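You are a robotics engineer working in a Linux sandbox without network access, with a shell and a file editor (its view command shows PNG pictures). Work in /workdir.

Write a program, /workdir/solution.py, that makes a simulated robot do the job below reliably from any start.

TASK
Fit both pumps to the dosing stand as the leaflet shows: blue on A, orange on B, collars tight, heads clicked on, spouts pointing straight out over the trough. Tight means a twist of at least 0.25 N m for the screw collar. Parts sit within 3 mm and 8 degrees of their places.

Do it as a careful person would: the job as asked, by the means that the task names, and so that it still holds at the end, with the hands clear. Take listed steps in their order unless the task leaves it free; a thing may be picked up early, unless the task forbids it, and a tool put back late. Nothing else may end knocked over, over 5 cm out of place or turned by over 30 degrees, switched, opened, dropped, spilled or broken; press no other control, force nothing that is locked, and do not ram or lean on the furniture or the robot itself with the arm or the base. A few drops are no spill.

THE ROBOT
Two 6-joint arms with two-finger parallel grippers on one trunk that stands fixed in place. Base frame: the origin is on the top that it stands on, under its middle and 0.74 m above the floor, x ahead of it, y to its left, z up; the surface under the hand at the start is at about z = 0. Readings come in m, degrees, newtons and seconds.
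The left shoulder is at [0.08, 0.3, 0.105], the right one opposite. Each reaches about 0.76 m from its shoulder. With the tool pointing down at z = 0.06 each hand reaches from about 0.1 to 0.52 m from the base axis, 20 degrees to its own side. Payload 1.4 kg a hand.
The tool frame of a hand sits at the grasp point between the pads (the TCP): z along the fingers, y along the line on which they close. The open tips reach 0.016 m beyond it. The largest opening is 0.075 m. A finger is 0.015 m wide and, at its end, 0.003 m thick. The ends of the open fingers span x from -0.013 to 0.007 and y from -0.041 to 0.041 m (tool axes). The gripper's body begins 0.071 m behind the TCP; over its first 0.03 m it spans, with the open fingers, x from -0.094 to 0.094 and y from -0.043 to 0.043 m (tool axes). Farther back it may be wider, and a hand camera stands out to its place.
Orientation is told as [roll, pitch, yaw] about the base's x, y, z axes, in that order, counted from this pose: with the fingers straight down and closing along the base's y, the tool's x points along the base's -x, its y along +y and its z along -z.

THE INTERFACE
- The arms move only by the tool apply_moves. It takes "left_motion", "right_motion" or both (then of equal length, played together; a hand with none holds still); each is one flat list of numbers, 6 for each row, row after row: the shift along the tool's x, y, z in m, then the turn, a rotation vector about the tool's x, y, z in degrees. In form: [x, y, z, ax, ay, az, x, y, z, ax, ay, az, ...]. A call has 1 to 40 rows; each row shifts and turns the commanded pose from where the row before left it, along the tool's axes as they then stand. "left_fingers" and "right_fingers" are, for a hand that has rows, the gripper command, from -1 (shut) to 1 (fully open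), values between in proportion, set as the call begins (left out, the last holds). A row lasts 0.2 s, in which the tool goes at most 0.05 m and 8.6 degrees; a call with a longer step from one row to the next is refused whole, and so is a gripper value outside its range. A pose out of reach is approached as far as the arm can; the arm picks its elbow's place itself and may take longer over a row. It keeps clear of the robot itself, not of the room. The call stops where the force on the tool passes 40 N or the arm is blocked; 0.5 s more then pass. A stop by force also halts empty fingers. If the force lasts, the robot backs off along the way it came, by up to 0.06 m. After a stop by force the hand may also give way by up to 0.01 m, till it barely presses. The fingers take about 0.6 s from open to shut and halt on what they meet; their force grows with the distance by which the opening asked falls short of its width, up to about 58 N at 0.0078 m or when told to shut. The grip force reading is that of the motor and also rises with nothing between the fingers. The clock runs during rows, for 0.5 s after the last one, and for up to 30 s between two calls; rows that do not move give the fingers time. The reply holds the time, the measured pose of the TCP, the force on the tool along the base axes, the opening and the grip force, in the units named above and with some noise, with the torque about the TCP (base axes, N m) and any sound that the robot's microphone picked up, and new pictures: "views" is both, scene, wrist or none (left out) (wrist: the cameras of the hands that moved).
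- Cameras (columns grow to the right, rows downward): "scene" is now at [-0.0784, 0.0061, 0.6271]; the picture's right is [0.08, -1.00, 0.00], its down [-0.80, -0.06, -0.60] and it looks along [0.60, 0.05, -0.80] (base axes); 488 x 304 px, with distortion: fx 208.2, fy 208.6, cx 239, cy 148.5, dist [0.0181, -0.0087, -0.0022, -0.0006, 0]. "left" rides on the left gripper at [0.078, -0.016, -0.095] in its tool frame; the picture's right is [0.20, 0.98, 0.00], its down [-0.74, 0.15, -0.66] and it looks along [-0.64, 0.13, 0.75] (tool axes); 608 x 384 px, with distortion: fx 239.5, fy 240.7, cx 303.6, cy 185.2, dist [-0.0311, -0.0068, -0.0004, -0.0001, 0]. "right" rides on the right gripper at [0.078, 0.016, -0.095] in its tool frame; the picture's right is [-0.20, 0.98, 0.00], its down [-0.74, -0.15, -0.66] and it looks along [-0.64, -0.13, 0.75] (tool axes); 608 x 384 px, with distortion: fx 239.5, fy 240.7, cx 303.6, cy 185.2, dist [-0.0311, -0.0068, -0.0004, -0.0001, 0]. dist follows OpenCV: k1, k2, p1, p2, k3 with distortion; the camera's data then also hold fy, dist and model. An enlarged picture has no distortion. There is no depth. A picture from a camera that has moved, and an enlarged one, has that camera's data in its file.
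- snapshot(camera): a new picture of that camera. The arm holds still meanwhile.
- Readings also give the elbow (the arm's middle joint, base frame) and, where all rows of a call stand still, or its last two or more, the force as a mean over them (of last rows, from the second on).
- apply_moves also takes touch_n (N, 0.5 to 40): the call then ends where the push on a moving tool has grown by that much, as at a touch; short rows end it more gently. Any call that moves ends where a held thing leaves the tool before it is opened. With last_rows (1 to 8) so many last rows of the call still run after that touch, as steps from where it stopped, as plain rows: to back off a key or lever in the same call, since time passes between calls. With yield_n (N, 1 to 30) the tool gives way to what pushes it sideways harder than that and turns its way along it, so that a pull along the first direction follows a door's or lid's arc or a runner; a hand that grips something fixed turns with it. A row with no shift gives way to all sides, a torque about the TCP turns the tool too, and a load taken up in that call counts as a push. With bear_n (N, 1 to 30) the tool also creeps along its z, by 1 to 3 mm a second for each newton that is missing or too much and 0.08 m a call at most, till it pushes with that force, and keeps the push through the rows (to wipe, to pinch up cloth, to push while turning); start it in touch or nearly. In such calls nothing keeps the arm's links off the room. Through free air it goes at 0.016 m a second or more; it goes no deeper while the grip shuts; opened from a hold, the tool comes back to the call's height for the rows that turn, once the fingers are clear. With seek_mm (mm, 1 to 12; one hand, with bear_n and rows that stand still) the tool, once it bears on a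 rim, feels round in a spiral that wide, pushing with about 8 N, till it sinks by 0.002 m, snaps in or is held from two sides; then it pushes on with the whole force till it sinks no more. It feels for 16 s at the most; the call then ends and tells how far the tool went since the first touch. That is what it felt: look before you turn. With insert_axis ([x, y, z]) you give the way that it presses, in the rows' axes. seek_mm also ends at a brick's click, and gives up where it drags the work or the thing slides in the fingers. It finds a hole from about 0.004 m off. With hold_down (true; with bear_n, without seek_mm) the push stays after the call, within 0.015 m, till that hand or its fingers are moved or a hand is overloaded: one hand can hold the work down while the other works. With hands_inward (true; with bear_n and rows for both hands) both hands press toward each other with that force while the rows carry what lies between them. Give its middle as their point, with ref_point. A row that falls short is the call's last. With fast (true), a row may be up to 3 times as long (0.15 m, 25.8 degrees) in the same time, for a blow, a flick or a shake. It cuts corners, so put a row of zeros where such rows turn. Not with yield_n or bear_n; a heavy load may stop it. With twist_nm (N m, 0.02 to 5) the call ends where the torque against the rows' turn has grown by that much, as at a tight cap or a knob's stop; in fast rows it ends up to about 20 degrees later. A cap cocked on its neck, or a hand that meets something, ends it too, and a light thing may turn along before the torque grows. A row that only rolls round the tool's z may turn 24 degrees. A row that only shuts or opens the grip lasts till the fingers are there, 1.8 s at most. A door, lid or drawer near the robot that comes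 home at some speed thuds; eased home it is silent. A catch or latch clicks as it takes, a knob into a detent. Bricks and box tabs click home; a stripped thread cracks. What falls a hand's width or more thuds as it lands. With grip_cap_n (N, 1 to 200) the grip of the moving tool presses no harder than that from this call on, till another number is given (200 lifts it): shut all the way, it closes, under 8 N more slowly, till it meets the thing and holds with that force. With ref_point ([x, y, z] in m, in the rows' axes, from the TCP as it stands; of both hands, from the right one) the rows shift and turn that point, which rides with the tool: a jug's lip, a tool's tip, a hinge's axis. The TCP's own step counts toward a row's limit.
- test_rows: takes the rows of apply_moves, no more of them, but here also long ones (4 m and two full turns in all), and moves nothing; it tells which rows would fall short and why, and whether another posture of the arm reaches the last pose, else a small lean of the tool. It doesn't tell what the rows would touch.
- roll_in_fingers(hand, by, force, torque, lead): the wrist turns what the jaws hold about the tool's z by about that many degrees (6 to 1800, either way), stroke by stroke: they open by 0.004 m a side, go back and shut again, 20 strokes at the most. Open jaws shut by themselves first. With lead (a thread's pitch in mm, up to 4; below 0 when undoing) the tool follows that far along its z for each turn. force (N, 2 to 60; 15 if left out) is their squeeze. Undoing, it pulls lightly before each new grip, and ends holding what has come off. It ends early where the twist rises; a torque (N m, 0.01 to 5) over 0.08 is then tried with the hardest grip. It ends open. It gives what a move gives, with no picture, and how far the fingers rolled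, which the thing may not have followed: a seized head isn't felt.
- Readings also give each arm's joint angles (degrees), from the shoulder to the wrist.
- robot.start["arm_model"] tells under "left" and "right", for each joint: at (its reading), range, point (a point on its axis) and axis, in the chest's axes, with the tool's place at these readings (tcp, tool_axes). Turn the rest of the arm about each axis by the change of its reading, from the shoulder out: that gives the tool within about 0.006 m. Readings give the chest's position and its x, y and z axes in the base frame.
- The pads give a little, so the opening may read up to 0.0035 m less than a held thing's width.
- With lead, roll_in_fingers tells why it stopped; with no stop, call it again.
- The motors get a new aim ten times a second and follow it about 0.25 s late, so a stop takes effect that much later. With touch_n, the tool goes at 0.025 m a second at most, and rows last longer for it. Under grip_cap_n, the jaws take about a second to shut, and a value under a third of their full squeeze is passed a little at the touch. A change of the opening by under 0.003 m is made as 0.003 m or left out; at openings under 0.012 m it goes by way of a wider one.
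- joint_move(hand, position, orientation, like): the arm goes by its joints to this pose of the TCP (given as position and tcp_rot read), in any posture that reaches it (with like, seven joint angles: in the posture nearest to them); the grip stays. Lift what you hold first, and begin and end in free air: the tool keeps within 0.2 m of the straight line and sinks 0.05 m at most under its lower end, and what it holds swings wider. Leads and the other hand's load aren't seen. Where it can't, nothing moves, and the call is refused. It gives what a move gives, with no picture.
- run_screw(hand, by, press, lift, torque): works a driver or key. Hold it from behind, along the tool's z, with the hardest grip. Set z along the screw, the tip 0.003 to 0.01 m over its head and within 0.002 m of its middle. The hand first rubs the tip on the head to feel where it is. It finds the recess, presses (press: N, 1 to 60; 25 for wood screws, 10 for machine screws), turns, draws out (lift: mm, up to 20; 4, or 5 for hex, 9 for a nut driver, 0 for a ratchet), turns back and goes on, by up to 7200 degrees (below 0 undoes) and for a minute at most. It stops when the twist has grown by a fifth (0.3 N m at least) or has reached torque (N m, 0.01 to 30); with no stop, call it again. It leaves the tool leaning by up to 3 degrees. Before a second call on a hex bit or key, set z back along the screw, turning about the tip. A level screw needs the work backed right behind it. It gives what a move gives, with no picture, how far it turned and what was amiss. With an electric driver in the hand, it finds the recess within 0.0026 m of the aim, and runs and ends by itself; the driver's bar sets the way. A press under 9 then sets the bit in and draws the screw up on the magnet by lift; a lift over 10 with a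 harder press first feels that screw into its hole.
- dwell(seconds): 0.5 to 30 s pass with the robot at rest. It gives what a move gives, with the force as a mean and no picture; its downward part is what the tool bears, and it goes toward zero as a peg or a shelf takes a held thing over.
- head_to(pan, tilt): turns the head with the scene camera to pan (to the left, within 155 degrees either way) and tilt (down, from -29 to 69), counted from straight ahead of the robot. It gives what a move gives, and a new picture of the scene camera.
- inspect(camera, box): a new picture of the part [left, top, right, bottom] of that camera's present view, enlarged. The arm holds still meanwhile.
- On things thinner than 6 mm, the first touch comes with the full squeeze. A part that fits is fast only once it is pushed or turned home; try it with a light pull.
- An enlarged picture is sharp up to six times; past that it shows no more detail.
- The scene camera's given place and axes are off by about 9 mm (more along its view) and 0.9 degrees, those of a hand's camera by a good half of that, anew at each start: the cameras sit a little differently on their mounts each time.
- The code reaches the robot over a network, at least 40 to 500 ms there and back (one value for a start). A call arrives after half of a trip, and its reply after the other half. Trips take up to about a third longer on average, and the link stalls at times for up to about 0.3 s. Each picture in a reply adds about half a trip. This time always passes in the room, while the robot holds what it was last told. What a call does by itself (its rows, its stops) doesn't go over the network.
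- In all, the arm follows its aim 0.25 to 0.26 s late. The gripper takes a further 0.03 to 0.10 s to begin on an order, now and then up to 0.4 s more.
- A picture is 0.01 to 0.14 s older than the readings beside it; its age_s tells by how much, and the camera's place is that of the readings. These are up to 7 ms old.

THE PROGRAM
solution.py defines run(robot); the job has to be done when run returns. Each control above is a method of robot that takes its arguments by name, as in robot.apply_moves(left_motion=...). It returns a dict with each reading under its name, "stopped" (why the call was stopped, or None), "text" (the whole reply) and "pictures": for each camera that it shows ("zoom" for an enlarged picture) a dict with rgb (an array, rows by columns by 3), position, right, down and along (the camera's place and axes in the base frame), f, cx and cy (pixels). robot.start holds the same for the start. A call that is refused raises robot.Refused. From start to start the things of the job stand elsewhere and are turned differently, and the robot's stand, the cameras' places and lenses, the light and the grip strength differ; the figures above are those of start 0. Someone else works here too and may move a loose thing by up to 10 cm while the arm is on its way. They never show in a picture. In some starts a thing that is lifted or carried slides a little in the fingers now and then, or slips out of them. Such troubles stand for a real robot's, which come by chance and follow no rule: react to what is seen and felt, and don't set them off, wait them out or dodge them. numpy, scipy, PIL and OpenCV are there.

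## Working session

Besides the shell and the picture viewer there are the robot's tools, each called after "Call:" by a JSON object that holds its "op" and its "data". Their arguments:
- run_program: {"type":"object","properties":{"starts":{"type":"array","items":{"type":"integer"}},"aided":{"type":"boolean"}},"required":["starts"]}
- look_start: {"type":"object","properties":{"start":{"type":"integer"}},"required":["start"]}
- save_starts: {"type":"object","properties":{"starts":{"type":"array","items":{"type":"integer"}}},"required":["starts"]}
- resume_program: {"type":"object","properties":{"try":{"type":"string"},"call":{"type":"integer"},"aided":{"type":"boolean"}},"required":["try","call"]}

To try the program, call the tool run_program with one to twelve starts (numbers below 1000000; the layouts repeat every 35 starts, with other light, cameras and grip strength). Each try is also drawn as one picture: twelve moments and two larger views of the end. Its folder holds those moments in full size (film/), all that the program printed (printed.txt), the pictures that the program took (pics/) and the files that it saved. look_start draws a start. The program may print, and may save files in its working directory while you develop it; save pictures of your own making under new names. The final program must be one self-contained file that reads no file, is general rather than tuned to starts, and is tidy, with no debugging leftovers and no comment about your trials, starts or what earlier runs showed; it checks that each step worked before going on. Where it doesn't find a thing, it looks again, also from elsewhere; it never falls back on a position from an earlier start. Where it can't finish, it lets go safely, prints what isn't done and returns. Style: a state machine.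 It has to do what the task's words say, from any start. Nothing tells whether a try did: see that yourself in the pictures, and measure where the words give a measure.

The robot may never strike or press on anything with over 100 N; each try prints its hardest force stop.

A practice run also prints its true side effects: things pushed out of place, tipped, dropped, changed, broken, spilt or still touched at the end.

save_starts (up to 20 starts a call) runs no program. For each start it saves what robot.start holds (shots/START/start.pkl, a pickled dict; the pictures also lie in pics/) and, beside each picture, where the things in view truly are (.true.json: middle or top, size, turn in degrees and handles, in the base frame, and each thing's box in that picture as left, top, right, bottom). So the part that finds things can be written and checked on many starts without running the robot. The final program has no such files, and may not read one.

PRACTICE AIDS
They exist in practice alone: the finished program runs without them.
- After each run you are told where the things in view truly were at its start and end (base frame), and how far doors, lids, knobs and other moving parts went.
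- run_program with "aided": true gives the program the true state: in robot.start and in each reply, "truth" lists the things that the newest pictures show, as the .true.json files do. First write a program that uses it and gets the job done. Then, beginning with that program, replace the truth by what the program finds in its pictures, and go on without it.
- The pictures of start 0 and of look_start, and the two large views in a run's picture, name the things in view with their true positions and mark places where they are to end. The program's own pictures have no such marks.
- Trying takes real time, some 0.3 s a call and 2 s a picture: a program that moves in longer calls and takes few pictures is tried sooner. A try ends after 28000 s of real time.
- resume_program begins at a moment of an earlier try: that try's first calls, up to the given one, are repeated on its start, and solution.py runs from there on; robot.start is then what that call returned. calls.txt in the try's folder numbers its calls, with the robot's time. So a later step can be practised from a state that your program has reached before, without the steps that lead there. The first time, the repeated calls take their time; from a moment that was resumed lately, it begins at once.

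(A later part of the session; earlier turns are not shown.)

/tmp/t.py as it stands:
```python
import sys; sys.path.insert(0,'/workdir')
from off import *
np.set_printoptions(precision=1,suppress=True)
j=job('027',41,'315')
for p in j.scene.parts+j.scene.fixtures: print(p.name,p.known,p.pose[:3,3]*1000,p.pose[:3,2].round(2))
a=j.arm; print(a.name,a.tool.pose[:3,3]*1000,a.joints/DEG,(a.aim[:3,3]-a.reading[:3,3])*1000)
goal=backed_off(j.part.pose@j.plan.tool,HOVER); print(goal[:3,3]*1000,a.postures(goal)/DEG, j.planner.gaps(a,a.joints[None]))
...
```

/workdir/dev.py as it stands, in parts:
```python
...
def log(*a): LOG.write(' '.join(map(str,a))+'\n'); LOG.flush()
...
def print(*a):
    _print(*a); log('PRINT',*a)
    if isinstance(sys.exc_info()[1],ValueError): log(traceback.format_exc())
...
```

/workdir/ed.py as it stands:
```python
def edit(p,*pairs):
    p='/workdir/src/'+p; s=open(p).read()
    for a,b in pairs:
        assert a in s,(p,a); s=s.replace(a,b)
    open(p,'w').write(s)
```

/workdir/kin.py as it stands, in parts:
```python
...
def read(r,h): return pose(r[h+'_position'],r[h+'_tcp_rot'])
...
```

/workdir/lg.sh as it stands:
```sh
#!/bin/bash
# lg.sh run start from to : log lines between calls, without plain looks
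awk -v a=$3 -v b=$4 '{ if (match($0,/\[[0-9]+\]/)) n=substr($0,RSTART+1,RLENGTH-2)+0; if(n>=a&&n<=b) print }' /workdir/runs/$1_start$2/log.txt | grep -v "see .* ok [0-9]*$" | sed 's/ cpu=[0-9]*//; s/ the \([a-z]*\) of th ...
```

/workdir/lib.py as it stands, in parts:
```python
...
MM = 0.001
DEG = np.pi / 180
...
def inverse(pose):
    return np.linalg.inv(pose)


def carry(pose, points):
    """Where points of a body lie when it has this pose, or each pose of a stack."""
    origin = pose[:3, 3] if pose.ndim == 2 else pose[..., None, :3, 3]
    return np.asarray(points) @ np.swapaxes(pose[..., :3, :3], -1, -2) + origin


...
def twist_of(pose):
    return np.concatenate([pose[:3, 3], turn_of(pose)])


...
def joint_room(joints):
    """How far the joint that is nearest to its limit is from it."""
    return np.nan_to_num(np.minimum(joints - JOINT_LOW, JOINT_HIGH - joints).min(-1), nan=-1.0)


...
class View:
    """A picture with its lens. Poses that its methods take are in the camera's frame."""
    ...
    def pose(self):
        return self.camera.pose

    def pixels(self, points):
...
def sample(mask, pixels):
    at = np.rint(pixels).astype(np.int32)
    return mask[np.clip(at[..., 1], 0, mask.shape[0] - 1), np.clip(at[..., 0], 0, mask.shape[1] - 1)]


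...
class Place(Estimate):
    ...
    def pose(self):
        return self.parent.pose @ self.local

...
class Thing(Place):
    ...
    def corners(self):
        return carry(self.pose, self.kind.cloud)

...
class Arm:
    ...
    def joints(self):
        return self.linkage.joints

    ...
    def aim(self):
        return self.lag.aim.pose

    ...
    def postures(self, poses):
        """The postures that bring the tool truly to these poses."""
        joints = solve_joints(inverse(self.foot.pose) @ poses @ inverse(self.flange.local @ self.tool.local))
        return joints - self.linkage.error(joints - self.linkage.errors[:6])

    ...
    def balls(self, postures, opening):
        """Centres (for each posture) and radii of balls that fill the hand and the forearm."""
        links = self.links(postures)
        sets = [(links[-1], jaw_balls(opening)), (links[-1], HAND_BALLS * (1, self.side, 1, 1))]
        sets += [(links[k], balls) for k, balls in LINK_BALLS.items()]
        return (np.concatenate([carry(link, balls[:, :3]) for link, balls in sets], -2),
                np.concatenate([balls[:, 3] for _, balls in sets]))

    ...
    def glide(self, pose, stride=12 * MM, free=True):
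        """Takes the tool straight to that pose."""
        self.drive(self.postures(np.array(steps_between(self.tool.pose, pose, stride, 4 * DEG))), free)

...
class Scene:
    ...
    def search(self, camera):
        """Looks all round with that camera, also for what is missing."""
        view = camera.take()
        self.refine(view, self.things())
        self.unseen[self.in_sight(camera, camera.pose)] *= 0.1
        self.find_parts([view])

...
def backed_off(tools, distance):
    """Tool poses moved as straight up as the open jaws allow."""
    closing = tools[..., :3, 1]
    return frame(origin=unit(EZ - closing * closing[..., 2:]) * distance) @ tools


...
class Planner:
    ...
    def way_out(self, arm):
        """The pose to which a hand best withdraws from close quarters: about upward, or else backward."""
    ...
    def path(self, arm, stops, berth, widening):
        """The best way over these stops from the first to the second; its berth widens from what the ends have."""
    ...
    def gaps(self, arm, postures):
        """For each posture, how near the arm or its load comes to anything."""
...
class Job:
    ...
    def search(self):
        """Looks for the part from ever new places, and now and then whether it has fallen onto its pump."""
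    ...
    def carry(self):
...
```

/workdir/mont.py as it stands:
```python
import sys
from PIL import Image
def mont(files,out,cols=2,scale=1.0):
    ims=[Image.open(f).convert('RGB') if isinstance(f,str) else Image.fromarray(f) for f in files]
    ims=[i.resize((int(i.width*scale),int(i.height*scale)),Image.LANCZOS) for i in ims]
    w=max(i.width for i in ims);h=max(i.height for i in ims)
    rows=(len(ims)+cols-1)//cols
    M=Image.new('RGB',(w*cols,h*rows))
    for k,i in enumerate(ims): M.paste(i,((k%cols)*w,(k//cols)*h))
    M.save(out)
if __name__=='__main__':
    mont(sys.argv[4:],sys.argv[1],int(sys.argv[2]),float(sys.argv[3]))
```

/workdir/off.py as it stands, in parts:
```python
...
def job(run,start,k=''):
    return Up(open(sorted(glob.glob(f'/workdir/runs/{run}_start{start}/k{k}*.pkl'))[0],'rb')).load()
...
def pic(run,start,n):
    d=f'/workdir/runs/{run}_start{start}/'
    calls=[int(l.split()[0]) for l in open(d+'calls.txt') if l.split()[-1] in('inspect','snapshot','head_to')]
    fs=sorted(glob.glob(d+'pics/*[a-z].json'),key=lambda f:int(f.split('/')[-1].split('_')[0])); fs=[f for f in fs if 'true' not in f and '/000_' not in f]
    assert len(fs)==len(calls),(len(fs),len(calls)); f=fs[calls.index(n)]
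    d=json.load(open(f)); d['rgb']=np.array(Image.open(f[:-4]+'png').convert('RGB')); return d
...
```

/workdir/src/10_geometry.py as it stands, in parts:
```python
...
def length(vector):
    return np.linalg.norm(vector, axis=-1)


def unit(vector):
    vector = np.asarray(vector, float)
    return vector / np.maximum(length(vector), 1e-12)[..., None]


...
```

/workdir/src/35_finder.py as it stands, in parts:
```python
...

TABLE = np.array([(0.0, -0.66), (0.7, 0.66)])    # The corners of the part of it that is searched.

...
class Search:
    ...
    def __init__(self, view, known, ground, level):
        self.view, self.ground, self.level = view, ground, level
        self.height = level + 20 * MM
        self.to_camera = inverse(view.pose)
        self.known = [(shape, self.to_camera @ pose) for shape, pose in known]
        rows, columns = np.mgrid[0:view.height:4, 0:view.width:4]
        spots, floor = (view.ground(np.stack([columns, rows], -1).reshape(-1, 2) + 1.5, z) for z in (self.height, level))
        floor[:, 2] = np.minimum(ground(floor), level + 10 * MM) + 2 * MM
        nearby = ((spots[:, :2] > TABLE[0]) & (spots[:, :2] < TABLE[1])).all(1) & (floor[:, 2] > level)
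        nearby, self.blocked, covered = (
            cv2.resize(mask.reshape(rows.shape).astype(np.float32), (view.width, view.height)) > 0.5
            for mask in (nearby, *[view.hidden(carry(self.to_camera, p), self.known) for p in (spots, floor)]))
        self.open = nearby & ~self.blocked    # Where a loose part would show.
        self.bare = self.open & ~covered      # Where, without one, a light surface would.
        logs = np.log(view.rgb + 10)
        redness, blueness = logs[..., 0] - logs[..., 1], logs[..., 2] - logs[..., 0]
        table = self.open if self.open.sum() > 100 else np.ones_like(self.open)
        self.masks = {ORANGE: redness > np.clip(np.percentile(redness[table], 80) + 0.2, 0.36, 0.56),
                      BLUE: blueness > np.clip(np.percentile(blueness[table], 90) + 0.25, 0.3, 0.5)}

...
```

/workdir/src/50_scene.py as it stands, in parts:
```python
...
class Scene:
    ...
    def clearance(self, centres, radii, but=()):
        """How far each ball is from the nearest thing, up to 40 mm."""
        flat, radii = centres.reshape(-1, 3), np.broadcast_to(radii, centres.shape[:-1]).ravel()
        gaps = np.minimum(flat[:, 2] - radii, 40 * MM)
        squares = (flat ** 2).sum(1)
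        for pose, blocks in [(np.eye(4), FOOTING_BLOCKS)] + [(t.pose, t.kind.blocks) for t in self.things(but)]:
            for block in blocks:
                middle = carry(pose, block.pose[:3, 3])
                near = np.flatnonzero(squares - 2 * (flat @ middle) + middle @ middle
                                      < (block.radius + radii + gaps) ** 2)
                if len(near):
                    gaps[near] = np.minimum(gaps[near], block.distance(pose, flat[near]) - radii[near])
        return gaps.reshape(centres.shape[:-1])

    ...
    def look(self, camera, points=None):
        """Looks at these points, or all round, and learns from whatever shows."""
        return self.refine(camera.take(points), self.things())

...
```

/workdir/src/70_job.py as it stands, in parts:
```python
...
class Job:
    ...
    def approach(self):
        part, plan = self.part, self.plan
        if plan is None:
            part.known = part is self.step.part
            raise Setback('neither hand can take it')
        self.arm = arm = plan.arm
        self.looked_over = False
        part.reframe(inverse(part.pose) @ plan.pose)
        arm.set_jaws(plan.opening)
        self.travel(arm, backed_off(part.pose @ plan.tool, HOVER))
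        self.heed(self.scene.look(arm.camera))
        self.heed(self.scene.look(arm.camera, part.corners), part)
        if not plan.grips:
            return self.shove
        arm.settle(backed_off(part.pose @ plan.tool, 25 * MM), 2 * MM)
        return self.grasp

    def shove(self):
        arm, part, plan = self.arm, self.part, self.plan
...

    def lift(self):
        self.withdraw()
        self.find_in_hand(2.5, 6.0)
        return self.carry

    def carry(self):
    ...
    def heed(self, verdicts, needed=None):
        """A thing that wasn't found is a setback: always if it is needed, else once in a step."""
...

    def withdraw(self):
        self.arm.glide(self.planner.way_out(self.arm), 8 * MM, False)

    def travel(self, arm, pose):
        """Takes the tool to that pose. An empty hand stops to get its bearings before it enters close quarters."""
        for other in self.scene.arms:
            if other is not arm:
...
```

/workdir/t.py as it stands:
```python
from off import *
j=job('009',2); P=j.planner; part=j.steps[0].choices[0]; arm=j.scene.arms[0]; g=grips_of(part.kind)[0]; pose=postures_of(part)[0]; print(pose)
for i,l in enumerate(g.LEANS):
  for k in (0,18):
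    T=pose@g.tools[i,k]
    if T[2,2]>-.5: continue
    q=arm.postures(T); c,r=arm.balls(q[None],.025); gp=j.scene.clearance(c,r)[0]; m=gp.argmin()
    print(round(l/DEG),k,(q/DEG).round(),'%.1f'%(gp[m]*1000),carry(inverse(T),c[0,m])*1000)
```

```bash
cd /workdir; cat >> /tmp/t.py <<'E'
c,r=a.balls(a.joints[None],a.opening); k=(c[0,:,0]+r).argmax(); print('max x',(c[0,k,0]+r[k])*1000,c[0,k]*1000, 'min z',(c[0,:,2]-r).min()*1000)
print('leaflet corners',j.scene.leaflet.corners.max(0)*1000)
E
python3 /tmp/t.py | tail -2; rm -f v/a.png; python3 mont.py v/a.png 4 0.7 $(for i in 0 1 2 3 4 5 6 7 8 9 10 11 12 13 14 15 16 17 18 19; do echo shots/$i/pics/000_scene.png; done)
```

```text
max x 663.5431119932359 [653.4 494.3 135.2] min z 57.75697722092109
leaflet corners [566.6 169.4 265.1]
```

View /workdir/v/a.png

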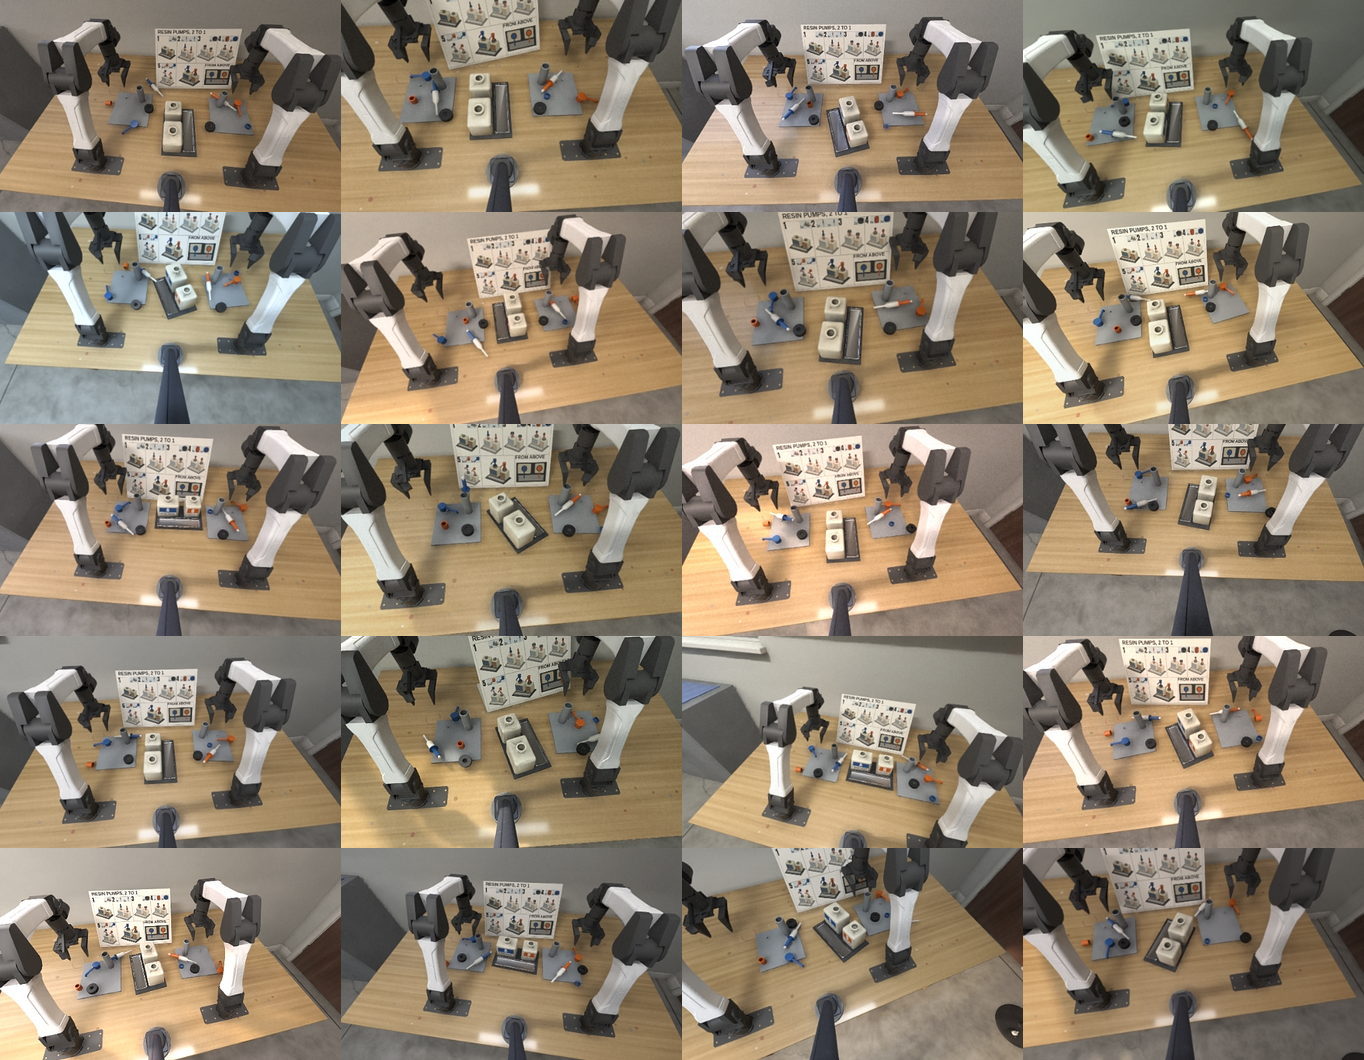

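```bash
cd /workdir; cat > /tmp/t2.py <<'E'
import sys; sys.path.insert(0,'/workdir')
from off import *
import os
np.set_printoptions(precision=0,suppress=True)
ims=[]
for d in sorted(glob.glob('runs/02[0134]_start*')+glob.glob('runs/027_start*')):
    run,start=re.match(r'runs/(\d+)_start(\d+)',d).groups()
    try: j=job(run,start,'0')
    except Exception as e: print(d,'x',repr(e)[:40]); continue
    calls=[int(l.split()[0]) for l in open(d+'/calls.txt') if l.split()[-1]=='snapshot']
    try: p=pic(run,start,calls[0])
    except Exception as e: print(d,'y'); continue
    v=View(p,j.scene.camera)
    out=[]
    for y in (-0.45,-0.35,0.35,0.45):
        xs=np.arange(0.5,0.95,0.002)
        px=v.pixels(carry(inverse(j.scene.camera.pose),np.stack([xs,0*xs+y,0*xs],1)))
        c=sample(v.rgb[...,0],px),sample(v.rgb[...,2],px)
        w=np.log((c[0]+10)/(c[1]+10)); k=np.argmin(w[6:]-w[:-6])+3
        out.append(xs[k]*1000)
    o2=[]
    for s in (-1,1):
        ys=s*np.arange(0.5,0.95,0.002)
        px=v.pixels(carry(inverse(j.scene.camera.pose),np.stack([0*ys+0.52,ys,0*ys],1)))
        c=sample(v.rgb[...,0],px),sample(v.rgb[...,2],px)
        w=np.log((c[0]+10)/(c[1]+10)); k=np.argmin(w[6:]-w[:-6])+3; o2.append(ys[k]*1000)
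    print(start,np.array(out),np.array(o2),'leaflet',j.scene.leaflet.corners[:,0].max().round(3),j.scene.leaflet.pose[0,3].round(3),'boards',max(b.corners[:,0].max() for b in j.scene.boards).round(3))
E
python3 /tmp/t2.py
```

```text
0 [776. 648. 780. 786.] [-716.  662.] leaflet 0.666 0.596 boards 0.438
runs/020_start1 y
15 [776. 780. 784. 786.] [-716.  658.] leaflet 0.703 0.618 boards 0.441
18 [506. 514. 782. 786.] [-806.  572.] leaflet 0.667 0.604 boards 0.443
3 [778. 778. 670. 794.] [-666.  712.] leaflet 0.65 0.594 boards 0.451
9 [802. 804. 792. 784.] [-756.  622.] leaflet 0.693 0.629 boards 0.467
1 [724. 730. 736. 736.] [-664.  714.] leaflet 0.673 0.572 boards 0.393
10 [784. 784. 774. 780.] [-708.  668.] leaflet 0.676 0.601 boards 0.44
11 [780. 658. 786. 778.] [-710.  668.] leaflet 0.662 0.596 boards 0.44
15 [780. 784. 784. 786.] [-714.  662.] leaflet 0.704 0.62 boards 0.442
4 [784. 784. 788. 786.] [-714.  664.] leaflet 0.66 0.603 boards 0.457
5 [718. 586. 732. 736.] [-776.  598.] leaflet 0.605 0.548 boards 0.388
8 [782. 780. 720. 776.] [-704.  672.] leaflet 0.615 0.555 boards 0.437
12 [780. 782. 768. 770.] [-700.  678.] leaflet 0.646 0.583 boards 0.443
13 [738. 542. 738. 740.] [-762.  616.] leaflet 0.682 0.57 boards 0.396
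14 [794. 790. 780. 782.] [-696.  676.] leaflet 0.67 0.608 boards 0.447
2 [784. 790. 794. 794.] [-712.  662.] leaflet 0.674 0.614 boards 0.454
6 [742. 888. 724. 724.] [-698.  678.] leaflet 0.575 0.518 boards 0.399
7 [790. 792. 776. 776.] [-700.  674.] leaflet 0.634 0.575 boards 0.469
8 [780. 780. 712. 776.] [-706.  670.] leaflet 0.614 0.555 boards 0.438
13 [736. 542. 740. 742.] [-756.  616.] leaflet 0.681 0.569 boards 0.395
16 [790. 790. 790. 788.] [-706.  672.] leaflet 0.701 0.622 boards 0.453
17 [798. 790. 778. 774.] [-650.  728.] leaflet 0.676 0.601 boards 0.446
19 [788. 782. 778. 778.] [-654.  724.] leaflet 0.635 0.573 boards 0.448
43 [782. 782. 782. 782.] [-714.  664.] leaflet 0.62 0.557 boards 0.438
48 [722. 526. 732. 738.] [-766.  608.] leaflet 0.672 0.561 boards 0.387
8 [780. 780. 742. 776.] [-708.  668.] leaflet 0.615 0.555 boards 0.437
37 [794. 794. 802. 800.] [-702.  672.] leaflet 0.676 0.618 boards 0.453
40 [732. 532. 724. 724.] [-756.  620.] leaflet 0.614 0.552 boards 0.396
41 [734. 882. 726. 730.] [-706.  668.] leaflet 0.572 0.514 boards 0.39
42 [792. 792. 778. 784.] [-702.  674.] leaflet 0.636 0.578 boards 0.471
46 [780. 676. 774. 780.] [-704.  672.] leaflet 0.66 0.594 boards 0.437
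47 [782. 780. 770. 766.] [-700.  676.] leaflet 0.649 0.585 boards 0.444
54 [796. 796. 788. 782.] [-658.  718.] leaflet 0.644 0.581 boards 0.457
```

```bash
cd /workdir; python3 - <<'E'
import glob,re,numpy as np
o=[]
for f in glob.glob('runs/02[1-7]_start*/log.txt'):
    L=open(f).read().split('\n')
    for i,l in enumerate(L):
        if ' LIFT ' in l:
            for m in L[i+1:i+3]:
                g=re.search(r'felt miss \[([^\]]*)\]',m)
                if g: o.append((np.linalg.norm([float(x) for x in g[1].split()]),f,l[:70],g[1])); break
o.sort(reverse=True); print(len(o),np.percentile([x[0] for x in o],[50,90,99]))
for x in o[:8]: print(x)
E
./lg.sh 027 41 415 430 170; ./lg.sh 027 41 555 568 170; grep -n "def joint_room" -B8 -A4 src/27_robot_model.py; grep -n "RANGE\|LIMITS" src/27_robot_model.py
```

```text
469 [ 1.50665192  3.27777682 45.76638065]
(np.float64(48.7251475113211), 'runs/027_start42/log.txt', '[1095] t=1862 cpu=419 LIFT the collar of the orange pump part-seat [  ', '-18.1 -16.3 -42.2')
(np.float64(47.01042437587646), 'runs/027_start42/log.txt', '[718] t=1204 cpu=216 LIFT the collar of the orange pump part-seat [  -', ' -5.8 -23.5 -40.3')
(np.float64(46.70364011509167), 'runs/027_start42/log.txt', '[747] t=1258 cpu=236 LIFT the collar of the orange pump part-seat [   ', '-13.1 -17.9 -41.1')
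(np.float64(46.177267134381175), 'runs/027_start42/log.txt', '[641] t=1084 cpu=183 LIFT the collar of the orange pump part-seat [   ', ' -7.9  19.3 -41.2')
(np.float64(45.89999999999999), 'runs/027_start42/log.txt', '[1263] t=2148 cpu=493 LIFT the collar of the orange pump part-seat [  ', '-16.9  -8.6 -41.8')
(np.float64(45.70350095999211), 'runs/027_start42/log.txt', '[1144] t=1939 cpu=438 LIFT the collar of the orange pump part-seat [  ', '-14.7 -12.6 -41.4')
(np.float64(45.53339433866094), 'runs/027_start42/log.txt', '[1174] t=1994 cpu=456 LIFT the collar of the orange pump part-seat [  ', '-16.8 -11.6 -40.7')
(np.float64(45.09567606766751), 'runs/027_start42/log.txt', '[693] t=1158 cpu=202 LIFT the collar of the orange pump part-seat [   ', ' -8.7 -14.8 -41.7')
[421] t=784 CHOOSE blue ring w 10.0 F [0.8 0.1 -1.9]
[421] t=784 APPROACH blue ring w 10.0 F [0.8 0.1 -1.9]
 plan right cost 3.7 at [0. 0. 13.8] lean -24
PRINT Setback with blue ring: something holds the right hand back
[430] t=797 RECOVER blue ring w 35.8 F [2.7 1.7 12.4]
[560] t=989 CHOOSE orange ring w 10.0 F [1.4 1.7 1.3]
[560] t=989 APPROACH orange ring w 10.0 F [1.4 1.7 1.3]
 plan left cost 0.5 at [0. 0. 18.5] lean 32
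 retraced orange ring [-10.9 -3.4 -10.4 -34.4 -12.8 2.2]
 [563] see left f240 ok 5 collar[-1.1 -2.4 -1. 0. -0.1] orange ring[-9.4 -1.8 -12.3 -34.4 -12.8]
 [565] apply_moves {} the left forearm leant on something, up to 23 N
 [566] apply_moves {} the left forearm leant on something, up to 24 N
 [567] apply_moves {} the left forearm leant on something, up to 23 N
PRINT Setback with orange ring: something holds the left hand back
[567] t=1009 RECOVER orange ring w 35.7 F [10.6 14.7 13.8]
 [568] apply_moves {} the left forearm leant on something, up to 24 N
43-                     -np.arcsin(np.clip(rest[..., 1, 2], -1, 1)), np.arctan2(rest[..., 1, 0], rest[..., 1, 1])], -1)
44-
45-
46-def joint_slopes(links):
47-    """How the tool twists, in its own axes, with each joint."""
48-    return np.array([transfer(link)[:, 3:] @ axis for link, axis in zip(inverse(links[-1]) @ links, JOINT_AXES)]).T
49-
50-
51:def joint_room(joints):
52-    """How far the joint that is nearest to its limit is from it."""
53-    return np.nan_to_num(np.minimum(joints - JOINT_LOW, JOINT_HIGH - joints).min(-1), nan=-1.0)
54-
55-
```

```bash
cd /workdir; grep -l "leant" runs/02*/log.txt; d=runs/027_start41; ls $d | grep -E "^[ok](42[1-9]|43[0-3]|56[0-9]|57[01])" | tr '\n' ' '; sed -n 1,30p src/27_robot_model.py; sed -n 56,125p src/27_robot_model.py
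```

```text
runs/027_start41/log.txt
k421_choose.pkl k430_recover.pkl k560_choose.pkl k567_recover.pkl o421.jpg o424.jpg o426.jpg o427.jpg o560.jpg o563.jpg o564.jpg o571.jpg # ---------------------------------------------------------------- the robot's build

SIDES = {'left': 1, 'right': -1}
WIDEST = 75 * MM
TOOL_DOWN = frame(np.diag([-1.0, 1.0, -1.0]))
JOINT_LOW = np.array([-148, -88, 2, -88, -88, -118]) * DEG
JOINT_HIGH = np.array([148, 118, 175, 88, 88, 118]) * DEG
JOINT_AXES = np.array([EZ, EY, EY, EY, EX, EZ])
JOINT_STIFFNESS = np.array([80, 80, 80, 40, 10, 10])
# How far friction holds each joint back: when idle, and for each N m that it bears.
JOINT_FRICTION = np.array([(0.12, 0.18, 0.23, 0.24, 0.21, 0.2), (0, 0.05, 0.03, 0.04, 0.03, 0)]) * DEG
SHOULDER, UPPER_ARM, FOREARM, WRIST_DROP = (0.02, 0.105), 0.264, (-0.06, 0.245), 0.074
LINKS = [shift(), shift(SHOULDER[0], 0, SHOULDER[1]), shift(z=UPPER_ARM),
         shift(FOREARM[0], 0, FOREARM[1]) @ spin(EY, -np.pi), shift(z=-WRIST_DROP), shift()]
WRIST_TO_TOOL = shift(-0.044, 0, -0.1663) @ TOOL_DOWN
MASSES = [(1.5, 1, (0, 0, 0.13)), (1.0, 2, (-0.05, 0, 0.12)), (0.5, 3, (0.04, 0, -0.05)), (0.4, 4, (0, 0, 0)),
          (0.7, 5, (0, 0, -0.08))]


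def link_poses(joints):
    """The six links and the tool, seen from the arm's foot, for one posture or a stack of them."""
    poses = [np.eye(4)]
    for link, axis, angle in zip(LINKS, JOINT_AXES, np.moveaxis(joints, -1, 0)):
        poses.append(poses[-1] @ link @ spin(axis, angle))
    return np.array(poses[1:] + [poses[-1] @ WRIST_TO_TOOL])


def solve_joints(tool):
    """The posture for a pose of the tool, seen from the arm's foot; out of reach, the elbow gets no number."""
    wrist = tool @ inverse(WRIST_TO_TOOL)
def weight_torques(joints):
    """The torque that the arm's own weight puts on each joint."""
    poses = link_poses(joints)
    torques = np.zeros(joints.shape)
    for mass, link, middle in MASSES:
        for k in range(1, link + 1):
            lever = poses[link][..., :3, :] @ (*middle, 1.0) - poses[k][..., :3, 3]
            axis = poses[k][..., :3, :3] @ JOINT_AXES[k]
            torques[..., k] += 9.8 * mass * (axis[..., 1] * lever[..., 0] - axis[..., 0] * lever[..., 1])
    return torques


def tool_pose(position, azimuth, lean):
    """The tool pointing down, then leant so that it points toward that azimuth with its camera below it."""
    return frame(origin=position) @ spin(EZ, azimuth) @ spin(EY, -np.asarray(lean)) @ TOOL_DOWN


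# Sections of a finger, with the jaws shut: z, back and front x, inner and outer y.
FINGER_SECTIONS = np.array([(-66, -60, 7, 3.5, 25), (-47.2, -59.3, 7, 2.4, 21.2), (-12.3, -28, 7, 0.2, 6.8),
                            (16, -6, 5.5, 0, 2.9)])


def finger_kind(side):
    rings = [[(front, outer * side, z), (back, outer * side, z), (back, inner * side, z),
              (front, inner * side, z)][::side] for z, back, front, inner, outer in FINGER_SECTIONS]
    return Kind('finger', BLACK, Shape([(capped(np.array(rings)), [UNSEEN, UNSEEN, BLACK, BLACK, BLACK])], 0.7), [])


def casing(*slabs):
    return Shape([(rings, UNSEEN) for rings in slabs], 50)


def finger_balls():
    """Balls (x, y, z, radius) that fill the finger on the side of positive y."""
    balls = []
    for z in (14.6, 10, 4, -3, -11, -19, -28, -38, -48, -58):
        back, front, inner, outer = (np.interp(z, FINGER_SECTIONS[:, 0], column) for column in FINGER_SECTIONS.T[1:])
        radius = (outer - inner) / 2
        back = -96 if z < -50 else back
        count = 2 + int((front - back - 2 * radius) / (6 + radius))
        balls += [(x, inner + radius, z, radius) for x in np.linspace(back + radius * 0.8, front - radius * 0.8, count)]
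    return np.array(balls) * MM


FINGER_BALLS = finger_balls()
HAND_BALLS = np.vstack([grid([-78, -55, -31, -8], [-30, 0, 30], [-78], [21]),
                        grid([-44], [0], [-110, -140, -170, -200], [41]),
                        grid([20, 38, 56], [-10], [-106], [12]), [(85, -17, -103, 21)]]) * MM
LINK_BALLS = {2: grid([-60], [0], [70, 115, 160, 205, 245], [42]) * MM,
              3: np.array([(25, 0, -35, 42), (45, 0, -74, 42)]) * MM}
PALM = casing(slab(52, 60, 0, [(0, -92), (0, -58)], (-44, 0, 0)))
HAND_CASING = casing(slab(38, 38, 0, [(0, -215), (0, -90)], (-44, 0, 0)),
                     slab(52, 32, 0, [(0, -118), (0, -88)], (48, 0, 0)))
LINK_CASINGS = {0: casing(slab(48, 58, 0, [(0, 0), (0, 145)], (10, 0, 0))),
                1: casing(slab(38, 42, 0, [(0, 0), (0, 225)]), slab(45, 62, 0, [(0, 220), (0, 310)])),
                2: casing(slab(40, 45, 0, [(0, -20), (0, 285)], (-55, 0, 0))),
                3: casing(slab(60, 42, 0, [(0, -112), (0, 35)], (25, 0, 0)))}
FOOTING = casing(*[slab(40, 106, 0, [(0, 0), (0, 8)], (60, y, 0)) for y in (-300, 300)],
                 slab(56, 56, 50, [(0, 0), (0, 20)]), slab(32, 24, 0, [(0, 0), (0, 200)], (-10, 0, 0)))
FOOTING_BLOCKS = [drum(56, 0, 25), Block(70, 35, 30, 0, 700, (-35, 0, 0)),
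                  *[block for y in (-300, 300) for block in (Block(50, 115, 30, 0, 40, (60, y, 0)),
                                                             drum(68, 0, 150, (60, y, 0)))]]


def jaw_balls(opening):
    finger = FINGER_BALLS + (0, opening / 2, 0, 0)
    return np.vstack([finger, finger * (1, -1, 1, 1)])
```

```bash
cd /workdir; rm -f v/a.png; d=runs/027_start41; python3 mont.py v/a.png 3 0.55 $d/o424.jpg $d/o426.jpg $d/o427.jpg $d/o563.jpg $d/o564.jpg $d/o571.jpg; cat > /tmp/t.py <<'E'
import sys; sys.path.insert(0,'/workdir')
from off import *
np.set_printoptions(precision=1,suppress=True)
for k in ('430','567'):
    j=job('027',41,k)
    p=j.part; print(p.name,p.known,p.pose[:3,3]*1000,p.pose[:3,2].round(2))
    a=j.arm; print(a.name,a.tool.pose[:3,3]*1000,a.joints/DEG,(a.aim[:3,3]-a.reading[:3,3])*1000)
    for h in (0,25*MM):
        goal=backed_off(j.part.pose@j.plan.tool,h); print(goal[:3,3]*1000,a.postures(goal)/DEG, j.planner.gaps(a,a.postures(goal)[None])*1000)
    print(twist_of(inverse(j.plan.pose)@p.pose)/np.array([MM]*3+[DEG]*3))
E
python3 /tmp/t.py
```

```text
blue ring True [ 145.5 -258.8    0.3] [-0.   0.1  1. ]
right [ 144.8 -253.2   54.4] [ -1.1 -11.6 139.1  71.2   9.9 -27.6] [ -2.   -9.5 -12.6]
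[ 145.1 -257.5   22.6] [ -1.7  -7.8 143.8  62.4   8.8 -26.9] [3.4]
[ 145.6 -256.7   47.5] [ -1.4 -10.9 139.9  69.4   8.9 -27.2] [4.7]
[ 0.2 -0.  -0.1  0.2  0.1  2.8]
orange ring True [271.8 147.2  -0.7] [-0.4 -0.8  0.6]
left [287.7 140.6  69.2] [-56.6  11.5 110.8  61.2  22.8 -49.4] [-31.4  -7.5 -37.2]
[264.6 132.9  18.1] [-61.1  18.4 115.5  55.6  20.6 -49.6] [-32.9]
[263.6 133.3  43. ] [-61.1  15.6 112.8  61.1  20.6 -49.5] [-32.7]
[-10.5  -3.7 -10.5 -34.8 -13.2   1.1]
```

View /workdir/v/a.png

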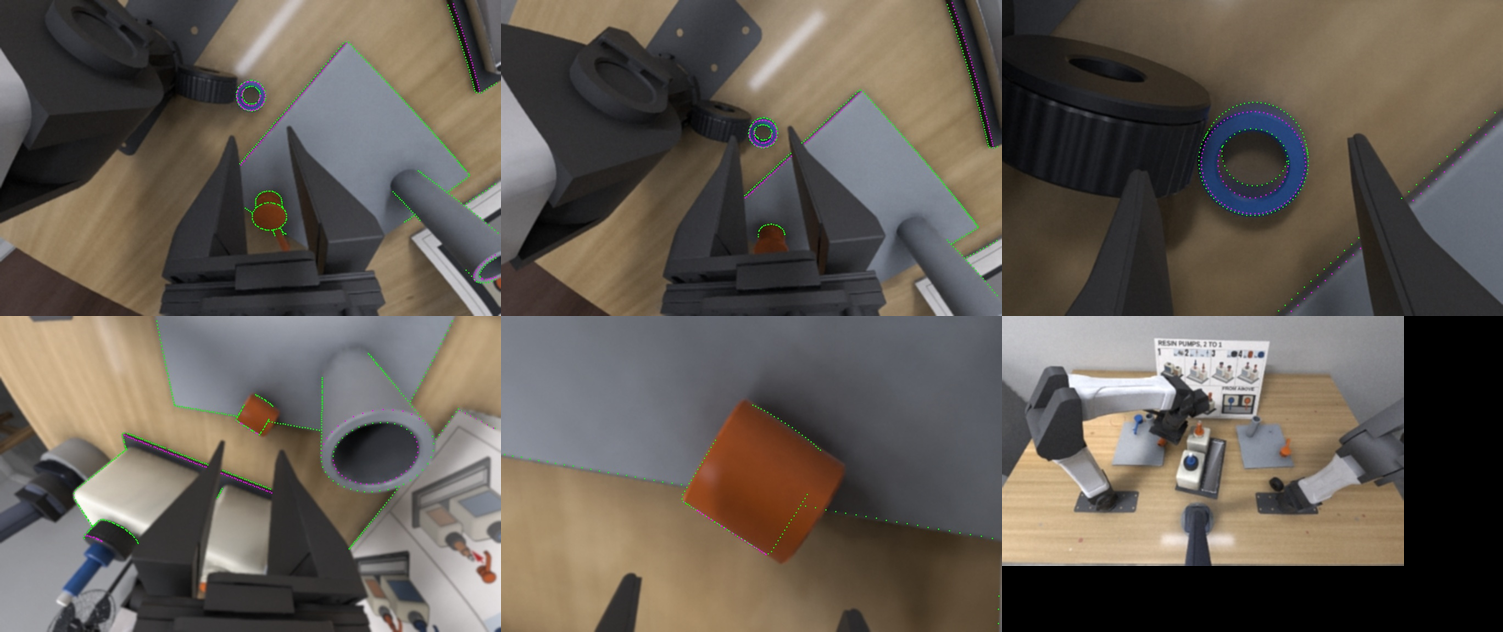

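```bash
cd /workdir; cp -r src src_old6; python3 - <<'E'
from ed import edit
edit('70_job.py',
("""        self.heed(self.scene.look(arm.camera, part.corners), part)
        if not plan.grips:
""","""        self.heed(self.scene.look(arm.camera, part.corners), part)
        posture = arm.postures(part.pose @ plan.tool)
        if joint_room(posture) < 0 or self.planner.gaps(arm, posture[None])[0] < -2 * MM:
            self.step.regrips += 1
            return self.choose
        if not plan.grips:
"""),
("""    def lift(self):
        self.withdraw()
""","""    def lift(self):
        \"\"\"A part that does not come up is let go again: it may be fast on its pump.\"\"\"
        if not self.withdraw():
            return self.release
"""),
("""    def withdraw(self):
        self.arm.glide(self.planner.way_out(self.arm), 8 * MM, False)
""","""    def withdraw(self):
        \"\"\"Takes the hand out of close quarters, and tells whether it has come that far.\"\"\"
        pose = self.planner.way_out(self.arm)
        self.arm.glide(pose, 8 * MM, False)
        return length(pose[:3, 3] - self.arm.tool.pose[:3, 3]) < 18 * MM
"""))
edit('35_finder.py',
("TABLE = np.array([(0.0, -0.66), (0.7, 0.66)])    # The corners of the part of it that is searched.",
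 "TABLE = np.array([(0.0, -0.62), (0.7, 0.62)])    # The corners of the part of it that is worked on."),
("""        nearby = ((spots[:, :2] > TABLE[0]) & (spots[:, :2] < TABLE[1])).all(1) & (floor[:, 2] > level)
""","""        nearby = (((spots[:, :2] > TABLE[0]) & (spots[:, :2] < TABLE[1])).all(1) & (floor[:, 2] > level)
                  & (unit(view.pose[:3, 3] - spots)[:, 2] > 0.38))
"""))
edit('50_scene.py',
("gaps = np.minimum(flat[:, 2] - radii, 40 * MM)","gaps = np.minimum(np.minimum(flat[:, 2], TABLE[1, 0] - flat[:, 0]) - radii, 40 * MM)"))
E
echo '{"keep":["choose","press","recover"]}' > cfg.json
cat src/10_geometry.py | head -40; awk 'length>120{print FILENAME": "FNR": "length}' src/*.py
```

```text
import contextlib
import functools
import heapq
import itertools

import cv2
import numpy as np
from scipy.linalg import block_diag
from scipy.spatial import KDTree
from scipy.spatial.transform import Rotation

MM = 0.001
DEG = np.pi / 180
EX, EY, EZ = np.eye(3)


# ---------------------------------------------------------------- frames

def turn(vector):
    return Rotation.from_rotvec(vector).as_matrix()


def turn_of(matrix):
    return Rotation.from_matrix(matrix[..., :3, :3]).as_rotvec()


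def frame(rotation=np.eye(3), origin=np.zeros(3)):
    """A pose, or a stack of them."""
    result = np.zeros(np.broadcast_shapes(np.shape(rotation)[:-2], np.shape(origin)[:-1]) + (4, 4))
    result[..., :3, :3], result[..., :3, 3], result[..., 3, 3] = rotation, origin, 1.0
    return result


def shift(x=0.0, y=0.0, z=0.0):
    return frame(origin=np.stack(np.broadcast_arrays(x, y, z), -1))


def spin(axis, angle):
    across = np.cross(np.eye(3), axis)
    angle = np.asarray(angle)[..., None, None]
src/35_finder.py: 60: 121
src/60_planner.py: 293: 121
```

```bash
cd /workdir; sed -n 40,200p src/10_geometry.py; cat src/20_mesh.py src/25_models.py
```

```text
    angle = np.asarray(angle)[..., None, None]
    return frame(np.eye(3) + np.sin(angle) * across + (1 - np.cos(angle)) * (across @ across))


def inverse(pose):
    return np.linalg.inv(pose)


def carry(pose, points):
    """Where points of a body lie when it has this pose, or each pose of a stack."""
    origin = pose[:3, 3] if pose.ndim == 2 else pose[..., None, :3, 3]
    return np.asarray(points) @ np.swapaxes(pose[..., :3, :3], -1, -2) + origin


def nudge(twist):
    """The frame of a small shift and turn, given as six numbers."""
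    return frame(turn(twist[3:]), twist[:3])


def twist_of(pose):
    return np.concatenate([pose[:3, 3], turn_of(pose)])


def transfer(pose):
    """The matrix that takes a twist in this pose's axes to the same twist in its parent's."""
    result = block_diag(pose[:3, :3], pose[:3, :3])
    result[:3, 3:] = np.cross(pose[:3, 3], pose[:3, :3].T).T
    return result


def length(vector):
    return np.linalg.norm(vector, axis=-1)


def unit(vector):
    vector = np.asarray(vector, float)
    return vector / np.maximum(length(vector), 1e-12)[..., None]


def angle_between(a, b):
    return np.arctan2(length(np.cross(a, b)), np.dot(a, b))


def aligning(a, b):
    """The least rotation that takes direction a to direction b."""
    return turn(unit(np.cross(a + 1e-6 * EX, b)) * angle_between(a, b))


def heading(vector):
    return np.arctan2(vector[1], vector[0])


def blend(a, b, share):
    """The pose part of the way from a to b."""
    rotation = a[:3, :3] @ turn(turn_of(inverse(a) @ b) * share)
    return frame(rotation, a[:3, 3] + (b[:3, 3] - a[:3, 3]) * share)


def steps_between(a, b, stride, swing):
    """Poses after a up to b, none farther from the last than this stride and swing."""
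    way = twist_of(inverse(a) @ b)
    count = 1 + int(max(length(way[:3]) / stride, length(way[3:]) / swing))
    return [blend(a, b, (k + 1) / count) for k in range(count)]


def on_table(x, y, yaw):
    return frame(turn(EZ * yaw), (x, y, 0.0))


def grid(*lines):
    return np.stack(np.meshgrid(*lines, indexing='ij'), -1).reshape(-1, len(lines))
# ---------------------------------------------------------------- shapes

BLUE, ORANGE, BLACK, WHITE, GREY, UNSEEN = range(6)

# For each paint, the mix of log red, green and blue that sets it off from what lies around it.
CONTRAST = np.array([[-1.8, 0, 1.8], [3.2, -3.2, 0], [-0.9, -0.9, 0], [0, 1.0, 2.4],
                     [-2.6, 0, 2.6], [0, 0, 0]], np.float32)


def circle(radius, z, count=40):
    angles = np.arange(count) * 2 * np.pi / count
    return np.stack([radius * np.cos(angles), radius * np.sin(angles), np.full(count, z)], 1)


def lathe(profile, at=(0, 0, 0)):
    """The rings of a turned part; the profile (radius, height in mm) runs up its outside."""
    return np.array([circle(radius, z) for radius, z in profile]) + at


def slab(half_x, half_y, corner, profile, at=(0, 0, 0)):
    """The rings of a closed block; the profile gives inset and height in mm."""
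    angles = np.linspace(0, np.pi / 2, 6) if corner else np.array([np.pi / 4])
    rings = []
    for inset, z in profile:
        radius = max(corner - inset, 0.05 if corner else 0.0)
        rings.append([(sx * (half_x - inset - radius) + radius * np.cos(angle + k * np.pi / 2),
                       sy * (half_y - inset - radius) + radius * np.sin(angle + k * np.pi / 2), z)
                      for k, (sx, sy) in enumerate([(1, 1), (-1, 1), (-1, -1), (1, -1)])
                      for angle in angles])
    return capped(np.array(rings)) + at


def pipe(path):
    """The rings of a round pipe along a path of (x, z, radius) in mm."""
    centres = np.array([(x, 0.0, z) for x, z, _ in path])
    steps = unit(np.diff(centres, axis=0))
    ways = unit(np.vstack([steps[:1], steps[:-1] + steps[1:], steps[-1:]]))
    return capped(np.array([centre + circle(stop[2], 0, 20) @ [np.cross(EY, way), EY, way]
                            for centre, way, stop in zip(centres, ways, path)]))


def capped(rings):
    ends = [np.tile(ring.mean(0), (1, len(ring), 1)) for ring in (rings[0], rings[-1])]
    return np.concatenate([ends[0], rings, ends[1]])


class Shape:
    """A mesh made of stacks of rings, with sample points along all its edges."""

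    def __init__(self, lofts, spacing=1.5):
        edges, triangles = [], []
        for rings, paint in lofts:
            rings = np.asarray(rings, float) * MM
            ahead = np.roll(rings, -1, 1)
            normal = unit(np.cross(ahead[1:] - rings[:-1], rings[1:] - ahead[:-1]))
            coat = np.broadcast_to(np.reshape(paint, (-1, 1, 1)), normal.shape[:2] + (1,))
            edges.append(np.concatenate([rings[1:-1], ahead[1:-1], normal[:-1], normal[1:],
                                         coat[:-1], coat[1:]], 2).reshape(-1, 14))
            edges.append(np.concatenate([rings[:-1], rings[1:], np.roll(normal, 1, 1), normal,
                                         coat, coat], 2).reshape(-1, 14))
            for corners in ((rings[:-1], ahead[:-1], ahead[1:]), (rings[:-1], ahead[1:], rings[1:])):
                triangles.append(np.stack(corners, 2).reshape(-1, 3, 3))
        triangles = np.concatenate(triangles)
        facing = np.cross(triangles[:, 1] - triangles[:, 0], triangles[:, 2] - triangles[:, 0])
        solid = length(facing) > 1e-10
        self.triangles, self.facing = triangles[solid], facing[solid]
        corners = self.triangles.reshape(-1, 3)
        self.corners = np.unique(corners.round(6), axis=0)
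        self.middle = (corners.min(0) + corners.max(0)) / 2
        self.radius = length(corners - self.middle).max()

        edges = np.concatenate(edges)
        spans = length(edges[:, 3:6] - edges[:, :3])
        counts = np.where(spans > 1e-4, np.maximum(np.round(spans / (spacing * MM)), 1), 0).astype(int)
        shares = np.concatenate([(np.arange(count) + 0.5) / count for count in counts if count])
        edges = np.repeat(edges, counts, 0)
        self.points = edges[:, :3] + (edges[:, 3:6] - edges[:, :3]) * shares[:, None]
        self.tangents = (edges[:, 3:6] - edges[:, :3]) / np.repeat(counts, counts)[:, None]
        self.normals = edges[:, 6:12].reshape(-1, 2, 3)
        self.paints = edges[:, 12:].astype(int)
        self.sharp = (self.normals[:, 0] * self.normals[:, 1]).sum(1) < np.cos(50 * DEG)

    def edges_from(self, eye):
        """The samples on outlines and creases: index, whether on an outline, and paint."""
        front = np.einsum('nij,nj->ni', self.normals, eye - self.points) > 0
        outline = front[:, 0] != front[:, 1]
        paint = np.where(front[:, 0], self.paints[:, 0], self.paints[:, 1])
        index = np.flatnonzero((outline | (front.all(1) & self.sharp)) & (paint != UNSEEN))
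        return index, outline[index], paint[index]


class Block:
    """A box with rounded upright edges (sizes in mm), for distances; a cylinder is one."""

    def __init__(self, half_x, half_y, corner, low, high, at=(0, 0, 0), rotation=np.eye(3)):
        self.pose = frame(rotation, np.multiply(at, MM)) @ shift(z=(low + high) / 2 * MM)
        self.half = np.array([half_x - corner, half_y - corner, (high - low) / 2]) * MM
        self.corner, self.top = corner * MM, high * MM
        self.radius = np.hypot(length(self.half[:2]) + self.corner, self.half[2])

    def distance(self, pose, points):
        """From each point to this block on a body with that pose; below zero inside."""
        out = np.abs(carry(inverse(pose @ self.pose), points)) - self.half
        side = corner_distance(out[..., 0], out[..., 1]) - self.corner
        return corner_distance(side, out[..., 2])


def corner_distance(a, b):
    return np.hypot(np.maximum(a, 0), np.maximum(b, 0)) + np.minimum(np.maximum(a, b), 0)


def drum(radius, low, high, at=(0, 0, 0), rotation=np.eye(3)):
    return Block(radius, radius, radius, low, high, at, rotation)
# ---------------------------------------------------------------- the things of the job (sizes in mm)

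CANISTER_TOP = 98 * MM
NECKS = {BLUE: np.array([-56.1, 30.1, 114]) * MM, ORANGE: np.array([64.0, 30.1, 114]) * MM}
TO_TROUGH = -EY


class Kind:
    """A kind of thing: its mesh, the blocks that enclose it (floors can bear a part), and how it may come to lie.

    Each rest is a rotation, the number of headings worth trying with it, and how unusual it is.
    A part's z is its axis, pointing up when it is fitted.
    """

    def __init__(self, name, paint, shape, blocks, rests=(), floors=()):
        self.name, self.paint, self.shape, self.rests = name, paint, shape, rests
        self.floors, self.blocks = floors, [*floors, *blocks]
        self.round = name in ('barrel', 'collar', 'ring')
        self.anchor = shape.points[shape.paints[:, 0] == paint].mean(0)
        self.height = shape.corners[:, 2].max()
        self.cloud = shape.points[np.unique(np.rint(shape.points / (6 * MM)), axis=0, return_index=True)[1]]


def tipped(axis, degrees):
    return turn(axis * degrees * DEG)


def stand_kind():
    quarter = np.linspace(0, np.pi / 2, 5)
    wall = ([(9.1 * (1 - np.sin(a)), 15.3 - 9.2 * np.cos(a)) for a in quarter]
            + [(9.1 * (1 - np.cos(a)), 89.0 + 9.2 * np.sin(a)) for a in quarter])
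    lofts = [(slab(120, 74.8, 0, [(0, 0), (0, 5.1)]), BLACK),
             (slab(101, 26, 0, [(0, 5), (0, 15)], (0, -42, 0)), UNSEEN)]
    blocks = [Block(120, 75, 0, 0, 6)]
    floors = [Block(101, 26, 0, 0, 11, (0, -42, 0))]
    for side in (-1, 1):
        floors += [Block(101, 2.5, 0, 0, 19, (0, 24 * side - 42, 0)), Block(2.5, 26, 0, 0, 19, (99 * side, -42, 0))]
    for paint, half in ((BLUE, 52.5), (ORANGE, 37.5)):
        at = NECKS[paint] / MM * (1, 1, 0)
        lofts += [(slab(half, 37.5, 9.2, wall, at), [UNSEEN] * 5 + [WHITE] * 6),
                  (lathe([(17.9, 98), (17.9, 113.9), (12.3, 113.9), (12.3, 98)], at), WHITE)]
        floors.append(Block(half, 37.5, 9, 0, 98, at))
        blocks.append(drum(18.5, 90, 114, at))
    return Kind('stand', BLACK, Shape(lofts, 2.5), blocks, floors=floors)


def board_kind(side):
    tube, peg = (45 * side, 50, 0), (-45 * side, 60, 0)
    lofts = [(slab(94.4, 99.7, 0, [(0, 0), (0, 7)]), GREY),
             (lathe([(16.3, 7), (16.3, 110), (12.3, 110), (12.3, 8), (0, 8)], tube), GREY),
             (lathe([(3.7, 7), (3.7, 14), (0, 14)], peg), GREY)]
    return Kind('board', GREY, Shape(lofts, 2.5), [drum(16.5, 0, 110, tube), drum(4, 0, 15, peg)],
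                floors=[Block(95, 100, 0, -20, 8)])


def leaflet_kind():
    slope, middle = tipped(EX, 60.3), (0, -19.5, 133.4)
    sheet = slab(211, 151.2, 0, [(0, -1), (0, 0)]) @ slope.T + middle
    return Kind('leaflet', WHITE, Shape([(sheet, WHITE)], 4), [Block(211, 152, 0, -40, 0, middle, slope)])


def barrel_kind(paint):
    profile = [(0, -96.6), (3.75, -96.6), (3.75, -52), (4.8, -52), (11.5, -40), (11.5, 0), (16.4, 0), (16.4, 3.2),
               (7.44, 3.2), (7.44, 49.8), (4.5, 49.8), (4.5, 58.8), (0, 58.8)]
    shape = Shape([(lathe(profile), [WHITE] * 5 + [paint] * 5 + [WHITE] * 2)])
    return Kind('barrel', paint, shape,
                [drum(4, -97, -50), drum(11.5, -48, 0), drum(16.5, 0, 3), drum(7.5, 0, 50), drum(4.6, 50, 59.5)],
                [(tipped(EY, 84), 48, 0), (np.eye(3), 1, 0.03)])


def collar_kind():
    profile = [(8.35, 17.8), (19, 17.8), (19, 0.5), (23.6, 0.5), (23.6, 19.5), (8.35, 19.5), (8.35, 17.8), (8.4, 17.8)]
    return Kind('collar', BLACK, Shape([(lathe(profile), BLACK)], 1.2), [drum(24, 0, 20)],
                [(np.eye(3), 1, 0), (tipped(EY, 17), 8, 0), (tipped(EY, 180), 1, 0.04), (tipped(EY, 90), 24, 0.1)])


def ring_kind(paint, height):
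    profile = [(8.3, height / 2), (8.3, 0), (12.27, 0), (12.97, 0.87), (12.97, height - 0.87), (12.27, height),
               (8.3, height), (8.3, height / 2)]
    return Kind('ring', paint, Shape([(lathe(profile), paint)], 1.0), [drum(13, 0, height)],
                [(np.eye(3), 1, 0), (tipped(EY, 30), 12, 0.02), (tipped(EY, 90), 25, 0.01)])


def head_kind(paint):
    profile = [(0, 9), (5.2, 9), (5.2, 0.2), (14.75, 0.2), (14.75, 21.3), (17.3, 23), (17.85, 24.7), (17.5, 26),
               (15.5, 27), (0, 27)]
    spout = pipe([(13, 17.8, 4.6), (63, 15.9, 4.6), (66, 13.8, 4.5), (68.6, 4.5, 4.5)])
    return Kind('head', paint, Shape([(lathe(profile), paint), (spout, paint)], 1.2),
                [drum(15, 0, 22), drum(18, 22, 27), drum(4.7, 10, 70, (0, 0, 18.3), tipped(EY, 92.3)),
                 drum(4.7, 4, 15, (68, 0, 0))],
                [(np.eye(3), 48, 0), (tipped(EX, 83), 48, 0.02), (tipped(EX, -83), 48, 0.02),
                 (tipped(EX, 180), 48, 0.05)])
```

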